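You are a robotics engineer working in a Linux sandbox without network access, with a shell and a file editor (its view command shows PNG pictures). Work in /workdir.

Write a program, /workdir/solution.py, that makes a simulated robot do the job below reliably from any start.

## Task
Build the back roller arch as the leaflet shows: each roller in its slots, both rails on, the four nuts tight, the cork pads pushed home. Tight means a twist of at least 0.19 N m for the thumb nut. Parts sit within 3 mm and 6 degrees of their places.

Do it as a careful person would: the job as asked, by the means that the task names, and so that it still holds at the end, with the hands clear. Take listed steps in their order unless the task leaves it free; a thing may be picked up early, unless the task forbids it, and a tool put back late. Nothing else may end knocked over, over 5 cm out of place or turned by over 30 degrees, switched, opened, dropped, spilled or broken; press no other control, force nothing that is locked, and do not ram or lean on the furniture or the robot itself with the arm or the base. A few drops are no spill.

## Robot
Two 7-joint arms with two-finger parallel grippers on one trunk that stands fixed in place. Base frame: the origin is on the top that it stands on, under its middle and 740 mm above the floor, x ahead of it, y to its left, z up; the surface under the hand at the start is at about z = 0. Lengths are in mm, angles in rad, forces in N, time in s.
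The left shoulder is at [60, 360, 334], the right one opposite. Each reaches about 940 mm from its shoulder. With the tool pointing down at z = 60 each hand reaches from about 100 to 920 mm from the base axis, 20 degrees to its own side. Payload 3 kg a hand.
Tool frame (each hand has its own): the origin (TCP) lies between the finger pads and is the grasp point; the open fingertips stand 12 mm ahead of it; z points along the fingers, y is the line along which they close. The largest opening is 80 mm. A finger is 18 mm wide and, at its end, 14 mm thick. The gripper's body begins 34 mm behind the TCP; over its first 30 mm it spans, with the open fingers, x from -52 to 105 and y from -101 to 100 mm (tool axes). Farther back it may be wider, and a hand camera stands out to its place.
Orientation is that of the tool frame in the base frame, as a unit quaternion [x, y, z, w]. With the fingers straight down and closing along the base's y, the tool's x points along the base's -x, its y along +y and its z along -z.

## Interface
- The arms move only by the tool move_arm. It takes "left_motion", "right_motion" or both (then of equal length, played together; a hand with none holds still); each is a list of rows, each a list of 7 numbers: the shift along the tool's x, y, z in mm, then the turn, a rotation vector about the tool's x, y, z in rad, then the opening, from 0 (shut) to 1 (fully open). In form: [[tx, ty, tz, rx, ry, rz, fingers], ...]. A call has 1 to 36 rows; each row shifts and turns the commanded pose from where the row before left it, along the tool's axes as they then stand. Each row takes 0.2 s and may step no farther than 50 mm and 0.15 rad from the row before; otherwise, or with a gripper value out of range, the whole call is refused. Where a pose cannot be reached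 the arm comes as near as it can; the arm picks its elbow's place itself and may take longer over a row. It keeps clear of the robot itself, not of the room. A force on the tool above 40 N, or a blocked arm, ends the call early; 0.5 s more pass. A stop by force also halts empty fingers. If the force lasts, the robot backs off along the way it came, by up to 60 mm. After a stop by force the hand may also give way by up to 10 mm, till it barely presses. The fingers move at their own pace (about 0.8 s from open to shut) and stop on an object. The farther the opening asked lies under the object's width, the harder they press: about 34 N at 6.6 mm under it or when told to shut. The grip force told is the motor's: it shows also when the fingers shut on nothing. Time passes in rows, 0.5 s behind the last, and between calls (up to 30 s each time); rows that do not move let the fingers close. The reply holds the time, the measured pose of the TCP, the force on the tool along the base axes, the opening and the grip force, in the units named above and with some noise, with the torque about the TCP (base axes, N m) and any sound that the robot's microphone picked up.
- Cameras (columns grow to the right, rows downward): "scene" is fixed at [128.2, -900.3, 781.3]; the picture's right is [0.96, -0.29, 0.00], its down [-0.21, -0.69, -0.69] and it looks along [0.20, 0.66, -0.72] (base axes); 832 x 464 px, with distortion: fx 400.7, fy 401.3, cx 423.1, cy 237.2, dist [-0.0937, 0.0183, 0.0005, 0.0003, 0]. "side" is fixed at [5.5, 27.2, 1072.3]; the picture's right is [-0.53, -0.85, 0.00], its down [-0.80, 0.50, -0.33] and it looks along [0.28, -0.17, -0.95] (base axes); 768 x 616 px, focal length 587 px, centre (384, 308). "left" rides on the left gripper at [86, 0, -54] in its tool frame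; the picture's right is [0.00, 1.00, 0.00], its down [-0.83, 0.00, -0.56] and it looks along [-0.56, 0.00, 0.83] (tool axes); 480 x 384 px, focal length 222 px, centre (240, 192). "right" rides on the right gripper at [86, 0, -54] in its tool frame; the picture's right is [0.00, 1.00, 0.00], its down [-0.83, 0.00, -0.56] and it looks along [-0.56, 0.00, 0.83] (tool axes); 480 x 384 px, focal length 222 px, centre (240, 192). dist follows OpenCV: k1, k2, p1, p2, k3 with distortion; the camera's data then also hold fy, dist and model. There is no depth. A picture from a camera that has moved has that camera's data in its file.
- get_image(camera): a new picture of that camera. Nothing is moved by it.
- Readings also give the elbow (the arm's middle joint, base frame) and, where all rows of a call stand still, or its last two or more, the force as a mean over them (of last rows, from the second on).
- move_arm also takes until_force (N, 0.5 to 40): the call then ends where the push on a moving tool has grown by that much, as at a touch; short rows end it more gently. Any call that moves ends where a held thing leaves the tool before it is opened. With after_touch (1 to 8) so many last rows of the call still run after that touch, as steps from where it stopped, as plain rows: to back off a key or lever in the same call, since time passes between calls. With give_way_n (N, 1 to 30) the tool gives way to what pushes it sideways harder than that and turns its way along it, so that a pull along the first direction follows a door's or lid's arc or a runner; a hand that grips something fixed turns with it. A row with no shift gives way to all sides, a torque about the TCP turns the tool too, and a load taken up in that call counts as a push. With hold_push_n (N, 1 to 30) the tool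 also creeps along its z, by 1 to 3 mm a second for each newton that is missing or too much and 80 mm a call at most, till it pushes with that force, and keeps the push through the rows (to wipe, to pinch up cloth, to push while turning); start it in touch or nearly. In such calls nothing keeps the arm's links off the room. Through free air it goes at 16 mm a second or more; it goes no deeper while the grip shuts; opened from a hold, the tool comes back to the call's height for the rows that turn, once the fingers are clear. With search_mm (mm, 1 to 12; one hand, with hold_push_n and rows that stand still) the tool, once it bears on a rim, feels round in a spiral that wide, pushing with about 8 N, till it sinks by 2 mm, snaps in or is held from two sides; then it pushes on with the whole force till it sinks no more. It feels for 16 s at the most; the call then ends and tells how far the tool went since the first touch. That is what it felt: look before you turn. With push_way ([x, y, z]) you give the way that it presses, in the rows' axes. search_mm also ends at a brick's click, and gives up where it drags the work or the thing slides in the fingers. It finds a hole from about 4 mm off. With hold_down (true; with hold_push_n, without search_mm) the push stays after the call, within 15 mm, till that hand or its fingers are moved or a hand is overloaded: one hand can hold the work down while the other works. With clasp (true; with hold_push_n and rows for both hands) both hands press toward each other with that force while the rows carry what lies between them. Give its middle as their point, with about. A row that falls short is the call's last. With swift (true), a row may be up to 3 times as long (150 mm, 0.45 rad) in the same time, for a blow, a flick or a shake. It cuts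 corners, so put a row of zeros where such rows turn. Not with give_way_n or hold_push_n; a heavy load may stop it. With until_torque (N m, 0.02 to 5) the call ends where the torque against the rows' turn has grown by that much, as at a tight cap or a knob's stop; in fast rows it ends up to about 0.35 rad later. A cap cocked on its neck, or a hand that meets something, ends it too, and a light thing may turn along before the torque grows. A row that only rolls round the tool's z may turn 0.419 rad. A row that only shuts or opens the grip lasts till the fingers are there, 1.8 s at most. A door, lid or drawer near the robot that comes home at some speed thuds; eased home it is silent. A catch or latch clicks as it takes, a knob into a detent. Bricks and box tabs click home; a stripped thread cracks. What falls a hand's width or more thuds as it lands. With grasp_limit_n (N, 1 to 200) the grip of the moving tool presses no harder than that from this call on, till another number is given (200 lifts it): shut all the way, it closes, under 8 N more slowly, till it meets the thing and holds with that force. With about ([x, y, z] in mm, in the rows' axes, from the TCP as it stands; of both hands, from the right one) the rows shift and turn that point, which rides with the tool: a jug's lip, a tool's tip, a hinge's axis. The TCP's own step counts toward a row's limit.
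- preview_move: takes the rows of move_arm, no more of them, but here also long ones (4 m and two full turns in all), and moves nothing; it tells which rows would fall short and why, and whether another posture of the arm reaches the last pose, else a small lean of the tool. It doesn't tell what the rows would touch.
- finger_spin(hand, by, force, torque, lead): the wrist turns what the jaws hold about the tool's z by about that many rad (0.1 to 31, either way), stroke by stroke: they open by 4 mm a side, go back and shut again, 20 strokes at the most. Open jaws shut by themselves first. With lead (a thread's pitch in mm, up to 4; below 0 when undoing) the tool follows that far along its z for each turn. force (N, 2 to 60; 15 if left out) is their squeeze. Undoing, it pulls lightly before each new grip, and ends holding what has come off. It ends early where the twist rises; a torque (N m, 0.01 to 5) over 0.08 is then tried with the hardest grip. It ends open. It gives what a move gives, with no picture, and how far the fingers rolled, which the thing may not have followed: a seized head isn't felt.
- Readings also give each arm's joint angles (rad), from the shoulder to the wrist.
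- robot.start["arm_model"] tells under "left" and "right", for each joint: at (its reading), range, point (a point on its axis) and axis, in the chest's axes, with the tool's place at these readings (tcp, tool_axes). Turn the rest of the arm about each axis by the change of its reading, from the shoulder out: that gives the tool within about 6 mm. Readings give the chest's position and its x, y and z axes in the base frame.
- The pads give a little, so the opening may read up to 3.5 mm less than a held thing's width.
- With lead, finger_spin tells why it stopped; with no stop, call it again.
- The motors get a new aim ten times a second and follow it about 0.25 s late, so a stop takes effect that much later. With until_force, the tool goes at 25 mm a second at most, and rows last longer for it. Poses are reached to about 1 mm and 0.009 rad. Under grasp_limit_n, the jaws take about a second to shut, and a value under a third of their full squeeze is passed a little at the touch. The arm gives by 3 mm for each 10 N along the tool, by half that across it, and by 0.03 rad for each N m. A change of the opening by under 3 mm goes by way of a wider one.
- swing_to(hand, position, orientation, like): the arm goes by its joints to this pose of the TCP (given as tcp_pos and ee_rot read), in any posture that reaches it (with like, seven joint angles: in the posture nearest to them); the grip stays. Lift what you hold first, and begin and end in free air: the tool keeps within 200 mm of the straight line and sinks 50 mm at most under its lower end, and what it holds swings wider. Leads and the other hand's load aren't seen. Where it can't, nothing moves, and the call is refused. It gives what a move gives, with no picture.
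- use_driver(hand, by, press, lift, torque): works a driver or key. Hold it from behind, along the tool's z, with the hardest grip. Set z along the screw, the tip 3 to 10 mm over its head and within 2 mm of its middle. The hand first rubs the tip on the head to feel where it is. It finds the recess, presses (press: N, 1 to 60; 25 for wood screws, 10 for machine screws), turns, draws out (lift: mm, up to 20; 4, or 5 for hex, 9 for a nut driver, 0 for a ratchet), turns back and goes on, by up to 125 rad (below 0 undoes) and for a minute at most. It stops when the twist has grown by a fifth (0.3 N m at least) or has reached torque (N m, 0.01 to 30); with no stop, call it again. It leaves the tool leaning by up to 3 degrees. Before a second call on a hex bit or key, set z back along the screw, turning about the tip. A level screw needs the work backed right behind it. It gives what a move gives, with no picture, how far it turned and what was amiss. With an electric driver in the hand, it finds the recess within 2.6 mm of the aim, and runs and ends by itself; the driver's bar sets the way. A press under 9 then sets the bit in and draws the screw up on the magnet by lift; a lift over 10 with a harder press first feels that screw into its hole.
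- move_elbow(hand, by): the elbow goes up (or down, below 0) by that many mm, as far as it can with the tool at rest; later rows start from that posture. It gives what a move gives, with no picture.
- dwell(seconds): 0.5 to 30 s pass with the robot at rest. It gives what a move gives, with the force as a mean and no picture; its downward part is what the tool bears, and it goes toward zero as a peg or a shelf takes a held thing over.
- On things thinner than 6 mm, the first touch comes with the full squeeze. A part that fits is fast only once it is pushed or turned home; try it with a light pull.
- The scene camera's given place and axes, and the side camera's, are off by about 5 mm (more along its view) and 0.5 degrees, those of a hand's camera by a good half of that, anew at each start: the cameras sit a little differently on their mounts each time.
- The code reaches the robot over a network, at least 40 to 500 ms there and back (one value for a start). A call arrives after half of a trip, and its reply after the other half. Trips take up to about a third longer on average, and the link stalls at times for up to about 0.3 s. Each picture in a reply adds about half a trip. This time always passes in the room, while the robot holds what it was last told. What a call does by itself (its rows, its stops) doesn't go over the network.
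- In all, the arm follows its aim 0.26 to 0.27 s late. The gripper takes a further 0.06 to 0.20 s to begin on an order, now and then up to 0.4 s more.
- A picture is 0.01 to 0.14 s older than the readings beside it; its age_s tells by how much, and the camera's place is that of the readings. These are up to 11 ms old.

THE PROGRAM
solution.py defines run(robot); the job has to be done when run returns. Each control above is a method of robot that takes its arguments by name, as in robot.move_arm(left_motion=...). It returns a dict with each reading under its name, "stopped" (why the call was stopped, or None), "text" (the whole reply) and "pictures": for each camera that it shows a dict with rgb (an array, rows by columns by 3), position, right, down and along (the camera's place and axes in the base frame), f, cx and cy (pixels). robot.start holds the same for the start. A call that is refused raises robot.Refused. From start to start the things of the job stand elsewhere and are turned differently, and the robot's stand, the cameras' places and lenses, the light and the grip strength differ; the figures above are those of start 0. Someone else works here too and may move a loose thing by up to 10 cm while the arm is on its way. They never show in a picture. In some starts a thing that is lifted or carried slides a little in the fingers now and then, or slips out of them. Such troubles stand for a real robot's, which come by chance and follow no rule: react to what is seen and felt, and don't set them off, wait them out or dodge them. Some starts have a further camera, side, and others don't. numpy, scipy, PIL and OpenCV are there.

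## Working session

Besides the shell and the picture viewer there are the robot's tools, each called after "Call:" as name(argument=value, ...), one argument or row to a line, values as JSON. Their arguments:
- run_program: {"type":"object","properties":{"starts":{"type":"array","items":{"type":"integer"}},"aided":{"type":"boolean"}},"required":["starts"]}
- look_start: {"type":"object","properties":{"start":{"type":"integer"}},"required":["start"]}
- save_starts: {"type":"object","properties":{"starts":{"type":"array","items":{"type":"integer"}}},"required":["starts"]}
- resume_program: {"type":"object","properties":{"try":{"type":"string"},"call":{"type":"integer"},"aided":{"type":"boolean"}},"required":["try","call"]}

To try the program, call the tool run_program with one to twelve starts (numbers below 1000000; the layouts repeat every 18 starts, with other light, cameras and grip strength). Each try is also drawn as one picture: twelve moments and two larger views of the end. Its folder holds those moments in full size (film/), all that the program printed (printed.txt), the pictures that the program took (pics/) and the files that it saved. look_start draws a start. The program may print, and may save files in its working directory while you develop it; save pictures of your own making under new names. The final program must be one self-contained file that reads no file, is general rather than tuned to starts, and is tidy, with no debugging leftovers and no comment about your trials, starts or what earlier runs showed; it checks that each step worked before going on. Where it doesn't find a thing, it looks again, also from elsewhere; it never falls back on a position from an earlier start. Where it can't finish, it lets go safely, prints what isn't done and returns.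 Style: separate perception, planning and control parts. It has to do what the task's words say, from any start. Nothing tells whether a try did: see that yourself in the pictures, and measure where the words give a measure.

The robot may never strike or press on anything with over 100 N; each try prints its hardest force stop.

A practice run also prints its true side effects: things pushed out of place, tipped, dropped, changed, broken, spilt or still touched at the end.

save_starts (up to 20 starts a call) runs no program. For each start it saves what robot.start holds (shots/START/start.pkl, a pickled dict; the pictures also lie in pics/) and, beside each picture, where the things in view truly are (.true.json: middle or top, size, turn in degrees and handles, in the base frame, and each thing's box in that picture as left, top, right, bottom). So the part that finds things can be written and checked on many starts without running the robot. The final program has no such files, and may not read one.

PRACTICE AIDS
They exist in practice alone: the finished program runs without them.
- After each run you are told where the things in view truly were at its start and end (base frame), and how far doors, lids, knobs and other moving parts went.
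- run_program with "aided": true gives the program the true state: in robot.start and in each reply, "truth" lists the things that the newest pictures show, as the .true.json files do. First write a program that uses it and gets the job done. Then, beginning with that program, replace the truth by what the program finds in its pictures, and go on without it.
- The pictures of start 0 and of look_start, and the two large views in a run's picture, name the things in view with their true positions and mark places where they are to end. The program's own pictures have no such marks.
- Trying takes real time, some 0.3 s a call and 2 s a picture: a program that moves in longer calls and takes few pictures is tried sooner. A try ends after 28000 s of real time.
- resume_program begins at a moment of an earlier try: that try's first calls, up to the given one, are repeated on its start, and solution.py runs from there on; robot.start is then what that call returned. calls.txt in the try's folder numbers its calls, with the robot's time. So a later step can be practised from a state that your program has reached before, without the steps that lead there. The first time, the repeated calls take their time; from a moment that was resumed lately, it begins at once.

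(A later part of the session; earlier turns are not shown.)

```bash
cd /workdir && wc -l src/* && cat src/00_head* src/10_geo* src/20_parts* src/30_robot*
```

```text
    26 src/00_head.py
   182 src/10_geometry.py
   149 src/20_parts.py
   118 src/30_robot.py
   553 src/40_perception.py
   215 src/50_planning.py
   325 src/55_grips.py
   232 src/60_control.py
   303 src/70_skills.py
   137 src/80_job.py
  2240 total
"""Builds the back roller arch as its leaflet shows: rollers, rails, thumb nuts, cork pads.

The parts of this file, each using only those before it:
  Geometry    poses and shapes
  Models      the things of the job and the robot's own body
  Perception  finds and measures the things in the hand cameras' pictures
  Planning    chooses grips, postures, paths and viewpoints
  Control     drives the arms and the grippers
  The job     runs the steps in order and checks each of them

Lengths are in mm. Angles are in degrees, except for joint angles and rotation vectors.
"""
import heapq
import itertools
from collections import namedtuple
from contextlib import suppress
from functools import cached_property, lru_cache
from typing import NamedTuple

import cv2
import numpy as np
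from scipy import ndimage
from scipy.sparse.csgraph import dijkstra
from scipy.spatial import ConvexHull, cKDTree
from scipy.spatial.transform import Rotation


# ======================================================================================
# Geometry
# ======================================================================================

def unit(v):
    v = np.asarray(v, float)
    return v / np.maximum(np.linalg.norm(v, axis=-1, keepdims=True), 1e-12)


def length(v):
    return np.linalg.norm(v, axis=-1)


def dot(a, b):
    return np.sum(a * b, axis=-1)


def pose(position=(0, 0, 0), rotation=np.eye(3)):
    out = np.eye(4)
    out[:3, 3], out[:3, :3] = position, rotation
    return out


def shift(x=0.0, y=0.0, z=0.0):
    return pose((x, y, z))


def turn(x=0.0, y=0.0, z=0.0):
    return pose(rotation=Rotation.from_rotvec((x, y, z), degrees=True).as_matrix())


def inverse(place):
    return pose(-place[:3, :3].T @ place[:3, 3], place[:3, :3].T)


def apply(place, points):
    return np.asarray(points, float) @ place[:3, :3].T + place[:3, 3]


def rotation_between(a, b):
    """The rotation vector, in the axes of pose a, that turns it into pose b."""
    return Rotation.from_matrix(a[:3, :3].T @ b[:3, :3]).as_rotvec()


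def difference(a, b):
    """The distance and the angle between two poses."""
    return length(b[:3, 3] - a[:3, 3]), np.degrees(length(rotation_between(a, b)))


def between(a, b, share):
    rotation = Rotation.from_rotvec(share * rotation_between(a, b)).as_matrix()
    return pose(a[:3, 3] + share * (b[:3, 3] - a[:3, 3]), a[:3, :3] @ rotation)


def heading(place):
    return np.degrees(np.arctan2(place[1, 0], place[0, 0]))


def angle(u, v):
    return np.degrees(np.arccos(np.clip(dot(unit(u), unit(v)), -1, 1)))


def thinned(points, spacing):
    """Indices of the first point in each cell of a grid."""
    cells = np.floor(points / spacing).astype(np.int64) + 2 ** 15
    return np.sort(np.unique(cells @ (2 ** 16) ** np.arange(points.shape[1]), return_index=True)[1])


def spread_out(points, count):
    """So many of the points, as far from each other as can be."""
    chosen, distances = [0], np.full(len(points), np.inf)
    while len(chosen) < min(count, len(points)):
        distances = np.minimum(distances, length(points - points[chosen[-1]]))
        chosen.append(np.argmax(distances))
    return points[chosen]


def box(xs, ys, zs):
    return np.array(list(itertools.product(xs, ys, zs)), float)


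def prism(outline, ys):
    """An outline in x and z, drawn out along y."""
    return np.array([(x, y, z) for x, z in outline for y in ys], float)


def lathe(profile, sides=24):
    """A profile of (z, radius), turned about the z axis."""
    angles = np.arange(sides) * 2 * np.pi / sides
    return np.array([(r * np.cos(a), r * np.sin(a), z) for z, r in profile for a in angles])


def mirrored(pieces, axis):
    return pieces + [piece * np.where(np.arange(3) == axis, -1, 1) for piece in pieces]


UP = np.array([0.0, 0.0, 1.0])
DOWN = turn(y=180)
FAR = 30.0
GLOBE = lathe([(np.cos(a), np.sin(a)) for a in np.linspace(0.2, np.pi - 0.2, 7)], 12) * 1.05
Edges = namedtuple('Edges', 'points tangents normals_a normals_b')
Skin = namedtuple('Skin', 'points normals')


class Shape:
    """A rigid shape: the union of convex pieces, each given by its corners."""

    def __init__(self, pieces, spacing=3.0):
        self.pieces, self.spacing = pieces, spacing
        self.hulls = [ConvexHull(piece) for piece in pieces]
        self.planes = [np.unique(hull.equations.round(7), axis=0) for hull in self.hulls]
        self.corners = np.vstack(pieces)
        self.centres = np.array([(piece.min(0) + piece.max(0)) / 2 for piece in pieces])
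        self.radii = np.array([length(p - c).max() for p, c in zip(pieces, self.centres)])

    def gaps(self, points):
        """How far at least each point lies outside the shape; negative inside."""
        return np.min([(planes[:, :3] @ points.T + planes[:, 3:]).max(0) for planes in self.planes], axis=0)

    def hides(self, points, eye, grown=-0.1):
        """Which points the shape hides from the eye."""
        hidden = np.zeros(len(points), bool)
        rays = eye - points
        offsets = eye - self.centres
        along = np.clip(unit(rays) @ offsets.T, 0, length(rays)[:, None])
        near = dot(offsets, offsets) + along * (along - 2 * unit(rays) @ offsets.T) < (self.radii + grown) ** 2
        for piece in np.flatnonzero(near.any(0)):
            planes, some = self.planes[piece], np.flatnonzero(near[:, piece] & ~hidden)
            heights = points[some] @ planes[:, :3].T + planes[:, 3] - grown
            slopes = rays[some] @ planes[:, :3].T + 1e-9
            crossings = -heights / slopes
            hidden[some] = (np.where(slopes < 0, crossings, 0).max(1, initial=0)
                            < np.where(slopes > 0, crossings, 1).min(1, initial=1))
        return hidden

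    def _exposed(self, points, normals):
        """Which surface points aren't buried in another piece."""
        return self.gaps(points + 0.005 * normals) > 0

    @cached_property
    def edges(self):
        """Points along all edges, with the normals of the two faces that meet there."""
        rows = []
        for hull in self.hulls:
            normals = hull.equations[:, :3]
            for face, corner in zip(*np.nonzero(hull.neighbors > np.arange(len(normals))[:, None])):
                other = hull.neighbors[face, corner]
                if normals[face] @ normals[other] < 0.99999:
                    a, b = hull.points[np.delete(hull.simplices[face], corner)]
                    count, tangent = max(1, round(length(b - a) / self.spacing)), unit(b - a)
                    rows += [(a + (b - a) * (i + 0.5) / count, tangent, normals[face], normals[other])
                             for i in range(count)]
        points, tangents, normals_a, normals_b = np.array(rows).transpose(1, 0, 2)
        keep = np.all([self._exposed(points - 0.03 * unit(np.cross(np.cross(own, other), own)), own)
                       for own, other in ((normals_a, normals_b), (normals_b, normals_a))], axis=0)
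        return Edges(points[keep], tangents[keep], normals_a[keep], normals_b[keep])

    @cached_property
    def skin(self):
        """Evenly spread points of the surface, with their normals."""
        random, points, normals = np.random.default_rng(0), [], []
        for hull in self.hulls:
            corners = hull.points[hull.simplices]
            areas = length(np.cross(corners[:, 1] - corners[:, 0], corners[:, 2] - corners[:, 0]))
            faces = random.choice(len(areas), int(2 * areas.sum() / self.spacing ** 2) + 1, p=areas / areas.sum())
            points.append(np.einsum('nc,ncx->nx', random.dirichlet(np.ones(3), len(faces)), corners[faces]))
            normals.append(hull.equations[faces, :3])
        points, normals = np.vstack(points), np.vstack(normals)
        keep = np.flatnonzero(self._exposed(points, normals))
        keep = keep[thinned(points[keep], self.spacing)]
        return Skin(points[keep], normals[keep])

    @cached_property
    def cloud(self):
        """Points that stand for the shape as an obstacle."""
        return np.vstack([self.edges.points[thinned(self.edges.points, 2)], self.skin.points])

    @cached_property
    def sparse(self):
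        return self.cloud[thinned(self.cloud, 6)]


# ======================================================================================
# Models: the things of the job
# ======================================================================================

Rest = namedtuple('Rest', 'pose span')


class Kind(Shape):
    """One sort of thing, with x along its length.

    Its rests are the ways in which it can lie, each with the span of headings that need to be told apart.
    """

    def __init__(self, name, colour, pieces, rests=(Rest(np.eye(4), 180),), spin_axis=None, spacing=3.0):
        super().__init__(pieces, spacing)
        self.name, self.colour, self.rests, self.spin_axis = name, colour, rests, spin_axis
        self.middle = (self.corners.min(0) + self.corners.max(0)) / 2
        self.radius = length(self.corners - self.middle).max()


class Body:
    """A thing where it is believed to be. Once it is built in, its seat is its pose on the frame."""

    def __init__(self, kind, place):
        self.kind, self.pose, self.seat = kind, place, None

    @property
    def middle(self):
        return apply(self.pose, self.kind.middle)

    @property
    def cloud(self):
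        return apply(self.pose, self.kind.cloud)

    def gaps(self, points):
        return self.kind.gaps(apply(inverse(self.pose), points))

    def hides(self, points, eye, grown=-0.1):
        local = inverse(self.pose)
        return self.kind.hides(apply(local, points), apply(local, eye), grown)


SLOT_PITCH, ARCH_END, PLATE_END_TOP, BAR_TOP, STUD_TOP = 40, 145, 30, 26, 50
STUD_X, STUD_Y, PEG_X, RAIL_THICKNESS, NUT_HEIGHT = 166, 66, 167, 7, 15
RIDGE_PITCH, RACK_RISE = 8.42, 6


def arch(x):
    """How high the arch rises over its flat ends."""
    return 45 * max(0.0, 1 - (x / ARCH_END) ** 2)


def frame_pieces():
    def top(x):
        return PLATE_END_TOP - 0.3 + arch(x)

    plate, foot, slot = (57, 75), 2.3, 4.4
    quarter = [box((ARCH_END, 185), plate, (foot, top(185))),
               lathe([(29, 3), (STUD_TOP - 1.5, 3), (STUD_TOP, 2)], 16) + (STUD_X, STUD_Y, 0),
               lathe([(25, 3.5), (36, 3.5), (37, 2.5)], 16) + (PEG_X, 26, 0)]
    for a, b in ((k * SLOT_PITCH + slot, (k + 1) * SLOT_PITCH - slot) for k in range(4)):
        outline = [(a, foot), (a, top(a) - 3), (a + 1.7, top(a + 1.7))]
        if b < ARCH_END:
            outline += [((a + b) / 2, top((a + b) / 2)), (b - 1.7, top(b - 1.7)), (b, top(b) - 3), (b, foot)]
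        else:
            outline += [(ARCH_END, top(ARCH_END)), (ARCH_END, foot)]
        quarter.append(prism(outline, plate))
    slots = [box((x - slot, x + slot), plate, (foot, top(x) - 10.7)) for x in SLOT_PITCH * np.arange(-3, 4)]
    bar = box((148, 184.6), (-57, 57), (4.3, BAR_TOP))
    return mirrored(mirrored(quarter, 0) + slots, 1) + mirrored([bar], 0)


def rail_pieces():
    xs = np.linspace(0, ARCH_END, 11)
    half = [prism([(x, arch(x) + z) for x in pair for z in (0, RAIL_THICKNESS)], (-9, 9))
            for pair in zip(xs, xs[1:])]
    end = box((ARCH_END, 185), (-9, 9), (0, RAIL_THICKNESS))
    return mirrored(half + [end, hole(RAIL_THICKNESS) + (STUD_X, 0, 0)], 0)


def hole(z):
    """A disc that barely stands out of a face and so gives the rim of a screw hole as an edge."""
    return lathe([(z - 1, 3.3), (z + 0.05, 3.3)], 16)


def roller_pieces(drum_profiles):
    profiles = drum_profiles + [[(50, 4), (73, 4), (74, 3)], [(-1, 7), (20, 7)]]
    return mirrored([lathe(profile)[:, [2, 0, 1]] for profile in profiles], 0)


def pad_pieces():
    angles = np.linspace(0, np.pi, 13)
    across, high = np.sign(np.cos(angles)) * np.abs(np.cos(angles)) ** 0.6, np.abs(np.sin(angles)) ** 0.6
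    corners = []
    for x, half_width, top in ((29, 17.1, 28.3), (40, 15.5, 27.7), (44, 12.8, 25.2), (45.8, 10.4, 21)):
        section = list(zip(half_width * across, 14.4 + (top - 14.4) * high)) + [(half_width, 0), (-half_width, 0)]
        corners += [(side * x, y, z) for y, z in section for side in (1, -1)]
    return [np.array(corners)]


def rack_pieces(slots):
    middles = (np.arange(slots) - (slots - 1) / 2) * 56
    cuts = [middles[0] - 20, *(middles[:, None] + (-5.5, 5.5)).ravel(), middles[-1] + 20]
    bar = [box(cuts[i:i + 2], (57, 75), (0, 20 if i % 2 else 30)) for i in range(len(cuts) - 1)]
    return mirrored(bar, 1) + [box((-10, 10), (-57, 57), (0, 5))]


def roller_kind(name, colour, drum_profiles):
    return Kind(name, colour, roller_pieces(drum_profiles), (Rest(shift(z=18), 180),), spin_axis=0)


FRAME = Kind('frame', 'wood', frame_pieces())
RIDGED = roller_kind('ridged roller', 'wood', [[(x - 4.21, 14.8), (x - 0.7, 18), (x + 0.7, 18), (x + 4.21, 14.8)]
                                               for x in 35 + RIDGE_PITCH * np.arange(-2, 3)])
BALL = roller_kind('ball roller', 'teal', [[(35 + 22.9 * np.cos(a), 18.1 * np.sin(a))
                                            for a in np.linspace(0.2, np.pi - 0.2, 14)]])
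SMOOTH = roller_kind('smooth roller', 'walnut', [[(14, 16), (16, 18.1), (54, 18.1), (56, 16)]])
ROLLERS = (RIDGED, BALL, SMOOTH)
RAIL = Kind('rail', 'walnut', rail_pieces(), (Rest(np.eye(4), 180), Rest(shift(y=26, z=9) @ turn(x=90), 360)))
NUT = Kind('thumb nut', 'brass', [lathe([(5.5, 12.9), (13.5, 12.9), (NUT_HEIGHT, 12)], 32),
                                  lathe([(0, 7), (6, 7)], 16), hole(NUT_HEIGHT)],
           (Rest(np.eye(4), 1), Rest(shift(z=NUT_HEIGHT) @ turn(x=180), 1)), spin_axis=2)
PAD = Kind('cork pad', 'wood', pad_pieces(), (Rest(np.eye(4), 180), Rest(shift(y=14, z=17) @ turn(x=90), 360)))
RACKS = (Kind('long rack', 'wood', rack_pieces(4)), Kind('short rack', 'wood', rack_pieces(3)))
LEAFLET = Kind('leaflet', 'paper', [apply(shift(z=5) @ turn(y=30), box((0, 2), (-210, 210), (0, 294)))],
               (Rest(np.eye(4), 120),), spacing=5.0)


AXLE_HEIGHTS = {0: 68.0, 40: 64.6, 80: 54.3, 120: 37.2}


def roller_seats(*xs):
    return [shift(x, 0, AXLE_HEIGHTS[abs(x)]) @ turn(z=90) for x in xs]


# The leaflet's steps in their order: the kind of part, and its poses on the frame.
STEPS = {RIDGED: roller_seats(0, -80, 80), BALL: roller_seats(-40, 40), SMOOTH: roller_seats(-120, 120),
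         RAIL: [shift(0, y, PLATE_END_TOP) for y in (-STUD_Y, STUD_Y)],
         NUT: [shift(x, y, PLATE_END_TOP + RAIL_THICKNESS) for x in (-STUD_X, STUD_X) for y in (-STUD_Y, STUD_Y)],
         PAD: [shift(x, 0, BAR_TOP) @ turn(z=90) for x in (-PEG_X, PEG_X)]}


def level(kind, place):
    """The same pose of a thing; a roller's is spun so that its z points up."""
    if kind not in ROLLERS:
        return place
    across = unit(np.cross(UP, place[:3, 0]))
    return pose(place[:3, 3], np.column_stack([place[:3, 0], across, np.cross(place[:3, 0], across)]))

# ======================================================================================
# Models: the robot
# ======================================================================================

SIDES = ('left', 'right')
OTHER = {'left': 'right', 'right': 'left'}
FINGERTIP, WIDEST, BASE_RADIUS = 12.3, 80.0, 97.0
CAMERA_MOUNT = pose((86, 0, -53.7), [[0, -0.8274, -0.5616], [1, 0, 0], [0, -0.5616, 0.8274]])
POLE = np.array([(0, 0, 15, 52), (0, 0, 60, 45), (35, 0, 90, 32), (65, 0, 90, 28), (-50, 0, 90, 35)]
                + [(22 - 0.18 * z, 0, z, 24) for z in range(125, 1000, 35)], float)


@lru_cache(maxsize=None)
def hand_shape(opening, with_camera=True):
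    """The gripper in the tool frame: two fingers, palm, camera bracket, camera and wrist."""
    inner = opening / 2
    finger = np.vstack([box((-9, 9), (inner, inner + 14), (FINGERTIP,)),
                        box((-10.5, 10.5), (inner, inner + 28), (-24, -34))])
    palm = np.vstack([box((-18, 18), (-98, 98), (-34,)), box((-23, 23), (-101, 101), (-40,)),
                      box((-32, 32), (-40, 40), (-90, -120)), box((-22, 22), (-103, 103), (-120,))])
    camera = [box((-52, 0), (-18, 18), (-43, -85)), box((0, 105), (-22, 22), (-36, -95))]
    return Shape(mirrored([finger], 1) + [palm] + (camera if with_camera else []))


class Arm:
    """Kinematics and bulk of one arm, in the joint angles that the robot reads."""
    UPPER, OFFSET, FORE, WRIST, HAND = 316.0, 82.5, 384.0, 88.0, 207.0
    ZERO = np.array([0, 0, 0, 0, 0, np.pi, np.pi])
    LINKS = [(0, 0, 0), (0, 0, -90), (0, UPPER, 90), (OFFSET, 0, 90), (-OFFSET, FORE, -90), (0, 0, 90),
             (WRIST, HAND, 90)]
    # Balls (x, y, z, radius) that fill the base, from the shoulder, and each link, in its own frame.
    BASE = [(0, 0, -320, 76), (-40, 35, -320, 58), (-40, -35, -320, 58), (-85, 45, -320, 58), (-85, -45, -320, 58),
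            (0, 0, -270, 70), (0, 0, -215, 62), (0, 0, -170, 60)]
    BALLS = [[(0, -75, 0, 58), (0, -30, 0, 60), (0, -25, -70, 55), (0, 0, -120, 60)],
             [(0, 0, 30, 58), (0, 0, 75, 58), (0, -70, 25, 55), (0, -120, 0, 58), (0, -170, 0, 58)],
             [(0, 0, -100, 58), (20, 10, -55, 55), (80, 60, 0, 54), (80, 20, 0, 54)],
             [(0, 0, 20, 54), (0, 0, 60, 54), (-65, 55, 10, 55), (-82, 100, 0, 56)],
             [(0, 0, -240, 55), (0, 15, -200, 50), (0, 55, -160, 38), (0, 78, -115, 32), (0, 85, -70, 34),
              (0, 80, 0, 50), (0, 35, 0, 50)],
             [(0, 0, 5, 50), (45, 10, 0, 46), (88, 35, 0, 48), (88, -10, 0, 48)],
             [(0, 0, -175, 46), (0, 0, -135, 46), (0, -60, -125, 30)]]
    HAND_BALLS = [(0, y, z, 32) for y in (-75, -25, 25, 75) for z in (-55, -95)] + [
        (45, 0, -70, 25), (86, 0, -60, 28), (0, 25, -10, 25), (0, -25, -10, 25)]

    def __init__(self, model, chest):
        self.shoulder = np.round(chest) + model['point'][0]
        self.low, self.high = np.array(model['range'], float).T
        mirror = np.sign(model['axis'][0][2])
        self.sign = np.array([mirror, 1, mirror, -1, mirror, -1, mirror])
        self.base = np.array(self.BASE, float) + (*self.shoulder, 0)
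        # The robot keeps the other arm out of a wider zone round the base.
        self.zone = np.vstack([self.base] + [(*self.shoulder[:2], z, BASE_RADIUS + 2) for z in (45, 85, 125)])
        balls = self.BALLS + [self.HAND_BALLS]
        self.part_of_ball = np.repeat(np.arange(8), [len(some) for some in balls])
        self.local_balls = np.vstack(balls).astype(float)
        for link in range(7):
            self.local_balls[self.part_of_ball == link, 1 + link % 2] *= mirror

    def frames(self, joints):
        """Poses of the seven links, (..., 7, 4, 4); the last one is the tool's."""
        angles = np.asarray(joints, float) * self.sign + self.ZERO
        out = np.empty(angles.shape + (4, 4))
        frame = pose(self.shoulder)
        for i, (a, d, twist) in enumerate(self.LINKS):
            c, s = np.cos(angles[..., i]), np.sin(angles[..., i])
            ct, st = np.cos(np.radians(twist)), np.sin(np.radians(twist))
            step = np.zeros(c.shape + (4, 4))
            step[..., 0, 0], step[..., 0, 1] = c, -s
            step[..., 1, 0], step[..., 1, 1] = s * ct, c * ct
            step[..., 2, 0], step[..., 2, 1] = s * st, c * st
            step[..., :, 2], step[..., :, 3] = (0, -st, ct, 0), (a, -st * d, ct * d, 1)
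            frame = frame @ step
            out[..., i, :, :] = frame
        return out

    def tool(self, joints):
        return self.frames(joints)[..., 6, :, :]

    def balls(self, joints):
        """The balls of the moving links and of the hand in the base frame, (..., count, 4)."""
        frames = self.frames(joints)[..., np.minimum(self.part_of_ball, 6), :, :]
        out = np.einsum('...nij,nj->...ni', frames[..., :3], self.local_balls[:, :3]) + frames[..., 3]
        out[..., 3] = self.local_balls[:, 3]
        return out

    def postures(self, tool, step=0.03):
        """All postures that put the tool at this pose, sampled along the last joint."""
        last = np.tile(np.arange(self.low[6], self.high[6], step) * self.sign[6] + self.ZERO[6], 2)
        branch = np.repeat([1, -1], len(last) // 2)
        x7, y7, z7 = tool[:3, :3].T
        x6, y6 = np.cos(last)[:, None] * x7 - np.sin(last)[:, None] * y7, -z7
        wrist = tool[:3, 3] - self.HAND * z7 - self.WRIST * x6 - self.shoulder
        span, out = length(wrist), unit(wrist)
        upper, fore = np.hypot(self.UPPER, self.OFFSET), np.hypot(self.FORE, self.OFFSET)
        upper_skew, fore_skew = np.arctan2(self.OFFSET, self.UPPER), np.arctan2(self.OFFSET, self.FORE)
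        with np.errstate(invalid='ignore'):
            at_elbow = np.arccos((upper ** 2 + fore ** 2 - span ** 2) / (2 * upper * fore))
            at_wrist = np.arccos((fore ** 2 + span ** 2 - upper ** 2) / (2 * fore * span)) + fore_skew
            a, b = dot(out, x6), dot(out, y6)
            q6 = np.arctan2(a, b) + branch * np.arccos(np.cos(at_wrist) / np.hypot(a, b))
        q4 = at_elbow - np.pi - upper_skew - fore_skew
        z5 = np.sin(q6)[:, None] * x6 + np.cos(q6)[:, None] * y6
        x5 = np.cos(q6)[:, None] * x6 - np.sin(q6)[:, None] * y6
        x4 = -unit(out - dot(out, z5)[:, None] * z5)
        q5 = np.arctan2(-dot(x5, np.cross(x4, z5)), dot(x5, x4))
        z3 = np.sin(q4)[:, None] * x4 + np.cos(q4)[:, None] * z5
        x3 = np.cos(q4)[:, None] * x4 - np.sin(q4)[:, None] * z5
        found = []
        for lean in (1, -1):
            q1 = np.arctan2(lean * z3[:, 1], lean * z3[:, 0])
            q2 = lean * np.arccos(np.clip(z3[:, 2], -1, 1))
            z2 = np.stack([-np.sin(q1), np.cos(q1), 0 * q1], axis=1)
            q3 = np.arctan2(dot(x3, z2), dot(x3, np.cross(z2, z3)))
            found.append(np.stack([q1, q2, q3, q4, q5, q6 % (2 * np.pi), last], axis=1))
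        joints = (np.vstack(found) - self.ZERO) * self.sign
        return joints[np.all((joints >= self.low) & (joints <= self.high), axis=1)]
```

```bash
cd /workdir && cat src/55_*
```

```text
# ======================================================================================
# Planning: how a part gets to its seat
# ======================================================================================

BACK_OFF, RAISE, RUN_UP, LEAST_GAP = 60.0, 50.0, 8.0, 1.5
SCREWING_HEIGHT = 57.5
READY = np.array([0.3, 0.2, 0.0, 2.2, 0.0, 0.7, -0.8])
PARKED = np.array([0.45, -0.15, -1.5, 2.25, 0.0, 1.0, 0.0])

Option = namedtuple('Option', 'cost pose')
Reach = namedtuple('Reach', 'cost side tool backed raised')
Transfer = namedtuple('Transfer', 'cost body pick put seat place', defaults=[None])
Shove = namedtuple('Shove', 'cost body start way')


def cheapest(plans):
    return min(filter(None, plans), key=lambda plan: plan.cost, default=None)


def by_cost(plans):
    return sorted(plans, key=lambda plan: plan.cost)


def both_ways(*values):
    return sorted({sign * value for value in values for sign in (1, -1)})


def backed(tool):
    """From where the empty hand comes to a pose."""
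    return tool @ shift(z=-BACK_OFF)


def raised(tool):
    """From where the loaded hand comes to a pose."""
    return shift(z=RAISE) @ tool


def low_grip(x, pitch, height=1.2):
    """A grip with the fingertips just over the table."""
    tool = shift(x) @ turn(y=pitch) @ DOWN @ shift(z=-4)
    return shift(z=height - hand_floor(tool, 0)) @ tool


class Handling(NamedTuple):
    width: float    # between the fingers that hold the part
    opening: float  # between those that fetch it
    release: float  # between those that leave it at its seat
    clear: float    # over its seat, where it doesn't touch the frame yet
    caught: float   # over its seat, where it surely is in its slots or on its studs or pegs
    drop: float     # over its seat, where it is let go
    grips: list     # poses of the tool on the part
    turns: list     # those that leave the part as it is
    headings: list  # in which it can be pushed over the table
    heights: list   # at which the fingertips can push it


FLIPS = [Option(0, turn(z=yaw)) for yaw in (0, 180)]
HANDLING = {
    **dict.fromkeys(ROLLERS, Handling(
        width=13.3, opening=28, release=20, clear=34, caught=6.5, drop=1.5,
        grips=by_cost(Option(abs(pitch) / 4 + back / 3, turn(y=pitch) @ shift(z=back) @ DOWN)
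                      for pitch in both_ways(0, 8) for back in (0, 6)),
        turns=by_cost(Option(abs(roll) / 15, turn(x=roll) @ flip.pose)
                      for roll in both_ways(0, 8, 16, 24) for flip in FLIPS),
        headings=[0, 180], heights=[8])),
    RAIL: Handling(
        width=17.7, opening=28, release=24, clear=26, caught=15.5, drop=12,
        grips=by_cost(Option(abs(roll) / 4 + abs(x) / 30 + back / 6,
                             shift(x, 0, arch(x) + RAIL_THICKNESS / 2) @ turn(x=roll) @ shift(z=back) @ DOWN)
                      for x in both_ways(22, 60) for roll in both_ways(0, 6, 11, 16, 21) for back in (3.5, 6.5)
                      if abs(x) < 30 or not roll),
        turns=FLIPS, headings=[0, 180], heights=[2.5, 17, 27]),
    NUT: Handling(
        width=25.2, opening=40, release=34, clear=18, caught=11, drop=9,
        grips=by_cost(Option(abs(pitch) / 10, low_grip(0, pitch)) for pitch in (0, -20, 20, 40)),
        turns=[Option(0, turn(z=105 * k)) for k in range(24)], headings=list(range(0, 360, 45)), heights=[4]),
    PAD: Handling(
        width=33.4, opening=46, release=39, clear=16, caught=6.5, drop=4,
        grips=by_cost([Option(abs(pitch) / 4 + height / 5, low_grip(0, pitch, height))
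                       for pitch in both_ways(0, 7) for height in (2, 6)]
                      + [Option(1 + abs(pitch) / 10 + abs(x) / 15, low_grip(x, pitch))
                         for x in both_ways(0, 24) for pitch in (0, -20, 20, 40) if x or pitch]),
        turns=FLIPS, headings=[0, 90, 180, 270], heights=[4])}


class PartPlanner:
    """Plans the next move of one part: onto a seat, or else to where it can be gripped better.

    Tool poses near those that failed before cost extra, so that a new try differs from the last.
    """

    def __init__(self, scene, arms, failures, body, seats=(), ignored=()):
        self.scene, self.arms, self.failures, self.body, self.seats = scene, arms, failures, body, seats
        self.handling, self.obstacles = HANDLING[body.kind], Obstacles(scene.clouds(body, *ignored))
        self.seatings = {}

    def arm_planner(self, side):
        return ArmPlanner(self.arms[side], READY, self.obstacles, self.arms[OTHER[side]], PARKED)

    def reach(self, side, tool, cost):
        """The postures with which one arm comes to a tool pose and leaves it, or None."""
        planner, postures = self.arm_planner(side), []
        amid = planner.posture(between(tool, between(backed(tool), raised(tool), 0.5), 0.6), pull=0.1)
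        for end in (tool, backed(tool), raised(tool)):
            found = amid and planner.posture(end, amid[0], within=0.6, pull=3)
            if not found:
                return None
            postures.append(found[0])
        failed = sum(3 + 3 * (turned < 4) for other in self.failures[side]
                     for distance, turned in [difference(tool, other)] if distance < 4)
        return Reach(cost + max(amid[1], *planner.strain(np.array(postures))) + failed, side, tool, *postures[1:])

    def crowding(self, poses):
        """The cost of the hand's least gap at these pairs of tool pose and opening; None if there is no room."""
        gap = 10.0
        for tool, opening in poses:
            if hand_floor(tool, opening) < 0.9 or (gap := self.obstacles.hand_gap(tool, opening, gap)) < LEAST_GAP:
                return None
        return 10 / gap - 1

    def hold(self, side, place, grip, opening):
        """The best way for an arm to hold the part by a grip while the part is at a place, or None."""
        best = None
        if length(place[:2, 3] - self.arms[side].shoulder[:2]) > 1000:
            return None
        for cost, twist in self.handling.turns:
            if best and best.cost < cost + 0.8:
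                break
            tool = place @ twist @ grip.pose
            crowding = self.crowding([(tool @ shift(z=-back), opening) for back in (0, 12, 30, BACK_OFF)]
                                     + [(shift(z=up) @ tool, self.handling.width) for up in (12, 30, RAISE)])
            if crowding is not None and not (best and best.cost < cost + crowding + 0.3):
                best = cheapest([best, self.reach(side, tool, cost + crowding)])
        return best

    def picks(self, place):
        """Pairs of grip and reach by which the part can be taken from a place, the plainest grips first."""
        return ((grip, pick) for grip in self.handling.grips for side in SIDES
                if (pick := self.hold(side, place, grip, self.handling.opening)))

    def put(self, side, grip, seat):
        """The best way for an arm to bring the part to a seat, or None. A nut needs room to be turned there."""
        put = self.hold(side, shift(z=self.handling.drop) @ self.scene.frame.pose @ seat, grip, self.handling.release)
        if not put or self.body.kind is not NUT:
            return put
        back, on = self.arm_planner(side).free_roll(put.raised, RAISE)
        return put._replace(cost=put.cost + 6 / (on - back)) if on - back > 0.7 else None

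    def seating(self, side, grip):
        """The best way to a seat for the part in this grip, with that seat, or None."""
        if (side, id(grip)) not in self.seatings:
            fit_for_it = self.body.kind is not NUT or angle(grip.pose[:3, 2], -UP) < 1
            pairs = [(put, seat) for seat in self.seats if fit_for_it and (put := self.put(side, grip, seat))]
            self.seatings[side, id(grip)] = min(pairs, key=lambda pair: pair[0].cost, default=None)
        return self.seatings[side, id(grip)]

    def direct(self, place):
        """The best transfer from a place straight to a seat, or None."""
        best = None
        for grip, side in itertools.product(self.handling.grips, SIDES):
            if (not best or grip.cost + 0.8 < best.cost) and (seating := self.seating(side, grip)):
                cost = grip.cost + seating[0].cost
                if (not best or cost < best.cost) and (pick := self.hold(side, place, grip, self.handling.opening)):
                    best = cheapest([best, Transfer(cost + pick.cost, self.body, pick, *seating)])
        return best

    def room_around(self, place):
        """How far the part would lie from everything else, up to a few centimetres."""
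        points = apply(place, self.body.kind.sparse)
        return min(self.obstacles.gaps(points).min(),
                   *(length(points[:, :2] - arm.shoulder[:2]).min() - BASE_RADIUS for arm in self.arms.values()))

    def free_places(self, sides):
        """Open places on the table for the part, first those that are handiest for these arms."""
        kind, room = self.body.kind, self.scene.room
        spots = room.grid[::5, ::5][room.bare[::5, ::5]]
        costs = length(spots - self.body.middle[:2]) / 400
        for z, reach in ((15, 70), (70, 110)):
            costs -= self.obstacles.gaps(np.c_[spots, np.full(len(spots), z)], reach) / 20
        for side in sides:
            costs += ((length(spots - self.arms[side].shoulder[:2]) - 500) / 170) ** 4
        tried = []
        for spot in spots[np.argsort(costs)]:
            if len(tried) < 40 and all(length(spot - other) > 55 for other in tried):
                tried.append(spot)
                for yaw in range(0, kind.rests[0].span, 30):
                    place = shift(*spot) @ turn(z=yaw) @ kind.rests[0].pose
                    if room.is_bare(apply(place, kind.sparse)) and self.room_around(place) > 20:
                        yield place

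    def staging(self, side, grip, keep_free=None):
        """The best transfer, once the part is in this grip, to a place from which it can go on, or None.

        The place is to lie well away from the points in keep_free.
        """
        seaters = [seating[0] for either in SIDES for other in self.handling.grips[:4]
                   if (seating := self.seating(either, other))]
        found = []
        for place in self.free_places({side, cheapest(seaters).side if seaters else side}):
            if keep_free is not None and cKDTree(keep_free).query(apply(place, self.body.kind.sparse))[0].min() < 130:
                continue
            put = self.hold(side, shift(z=3) @ place, grip, self.handling.opening)
            onward = put and (self.direct(place) if self.seats else put)
            if onward:
                found.append(Transfer(5 + put.cost + onward.cost, self.body, None, put, None, place))
            if len(found) >= 6:
                break
        return cheapest(found)

    def aside(self, keep_free=None):
        """The best transfer from where the part lies to another place on the table, or None."""
        picks = list(itertools.islice(self.picks(self.body.pose), 4))
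        grip, pick = min(picks, key=lambda pair: pair[0].cost + pair[1].cost, default=(None, None))
        move = pick and self.staging(pick.side, grip, keep_free)
        return move and move._replace(cost=move.cost + grip.cost + pick.cost, pick=pick)

    def push(self, way, height):
        """The best start for the shut fingertips, at this height, to push the part along a way, or None."""
        cloud, best = self.body.cloud, None
        for tilt, lean, yaw in itertools.product((0, -15, 15, -30, 30), (0, -15), (90, 270, 0, 180)):
            cost = abs(tilt) / 10 + abs(lean) / 20
            if best and cost > best.cost:
                continue
            tool = (turn(z=np.degrees(np.arctan2(way[1], way[0]))) @ turn(x=tilt) @ turn(y=lean) @ turn(z=yaw)
                    @ DOWN @ shift(z=-FINGERTIP))
            behind = self.body.middle - (self.body.kind.radius + 40) * unit(way)
            tool = shift(*behind[:2], height - hand_floor(tool, 0)) @ tool
            for _ in range(25):
                gap = hand_shape(0).gaps(apply(inverse(tool), cloud)).min()
                tool = shift(*gap * unit(way)) @ tool
                if gap < 0.3:
                    break
            else:
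                continue
            start, end = shift(*-RUN_UP * unit(way)) @ tool, shift(*way) @ tool
            path = [between(start, end, share) for share in np.linspace(0, 1, 2 + int(length(way) / 12))]
            crowding = self.crowding([(step, 0) for step in path + [raised(start), raised(end)]])
            for side in SIDES if crowding is not None else ():
                first, last = self.reach(side, start, cost + crowding), self.reach(side, end, 0)
                if first and last and np.abs(first.raised - last.raised).max() < 1:
                    best = cheapest([best, first._replace(cost=first.cost + last.cost / 2)])
        return best

    def cost_from(self, place):
        """What it would cost to get the part from a place to a seat, if need be by way of another place."""
        if onward := self.direct(place):
            return onward.cost
        picks = () if self.body.kind is RAIL else self.picks(place)
        return next((10 + grip.cost + pick.cost for grip, pick in picks), np.inf)

    def shove(self):
        """The best push along the table after which the part can be fetched, or None."""
        place, best = self.body.pose, None
        needed, as_it_lies = min(5, self.room_around(place) - 2), self.cost_from(place)
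        for yaw in self.handling.headings:
            direction = (turn(z=yaw) @ place)[:3, 0]
            for distance in range(20, 260, 20):
                moved = shift(*distance * direction) @ place
                if (self.room_around(moved) < needed or (best and best.cost < 6 + distance / 50)
                        or not self.scene.room.is_on_table(apply(moved, self.body.kind.sparse))):
                    break
                onward = self.cost_from(moved)
                for height in self.handling.heights if onward < as_it_lies - 3 else ():
                    cost = 4 + onward + distance / 50 + height / 12
                    if (not best or cost < best.cost) and (start := self.push(distance * direction, height)):
                        best = cheapest([best, Shove(cost + start.cost / 2, self.body, start, distance * direction)])
        return best

    def press(self, spot):
        """The best way to press the shut fingertips down at a pose on the part, or None."""
        best = None
        for pitch, yaw in itertools.product((0, -12, 12, 25), range(0, 360, 90)):
            tool = turn(z=yaw) @ turn(y=pitch) @ DOWN @ shift(z=-FINGERTIP)
            tool = spot @ shift(z=-hand_floor(tool, 0)) @ tool
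            crowding = self.crowding([(shift(z=up) @ tool, 0) for up in (0, 20, RAISE)])
            for side in SIDES if crowding is not None else ():
                best = cheapest([best, self.reach(side, tool, abs(pitch) / 4 + crowding)])
        return best


def plan_move(scene, arms, failures, kind):
    """The next move towards filling a seat with a loose part of this kind, or None."""
    seats = scene.free_seats(kind)
    planners = [PartPlanner(scene, arms, failures, body, seats) for body in scene.loose(kind)]
    best = cheapest(planner.direct(planner.body.pose) for planner in planners)
    for limit, means in ((13, PartPlanner.aside), (14, PartPlanner.shove)):
        for planner in planners:
            if not best or best.cost > limit:
                best = cheapest([best, means(planner)])
    if not best or best.cost > 24:
        best = cheapest([best] + [plan_clearing(scene, arms, failures, body, seats) for body in scene.loose(kind)])
    return best


def plan_onward(scene, arms, failures, load):
    """The move for a part that is in hand already: to a seat, or else to the table. None if there is none."""
    side, body, in_hand = load
    seats = scene.free_seats(body.kind) if body.kind is scene.next_kind() else ()
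    planner, grip = PartPlanner(scene, arms, failures, body, seats), Option(0, inverse(in_hand))
    seating = planner.seating(side, grip)
    best = seating and Transfer(seating[0].cost, body, None, *seating)
    if not best or best.cost > 6:
        best = cheapest([best, planner.staging(side, grip)])
    return best or PartPlanner(scene, arms, failures, body).staging(side, grip)


def plan_clearing(scene, arms, failures, body, seats):
    """A move that takes another loose part out of the way of this one, or None."""
    movable = [other for kind in STEPS for other in scene.loose(kind) if other is not body]
    planner = PartPlanner(scene, arms, failures, body, seats, ignored=movable)
    wish = cheapest([planner.direct(body.pose), planner.shove()]) or planner.aside()
    if not wish or not movable:
        return None
    shoving = isinstance(wish, Shove)
    hand = hand_shape(0 if shoving else planner.handling.opening)
    both = np.vstack([apply(body.pose, body.kind.sparse), apply((wish.start if shoving else wish.pick).tool, hand.sparse)])
    swept = np.vstack([both + step for step in np.linspace((0, 0, 0), wish.way if shoving else RAISE * UP, 12)])
    swept = swept[swept[:, 2] < 60]
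    gaps = [other.gaps(swept).min() for other in movable]
    if min(gaps) > 8:
        return None
    move = PartPlanner(scene, arms, failures, movable[np.argmin(gaps)]).aside(keep_free=swept)
    return move and move._replace(cost=move.cost + wish.cost)
```

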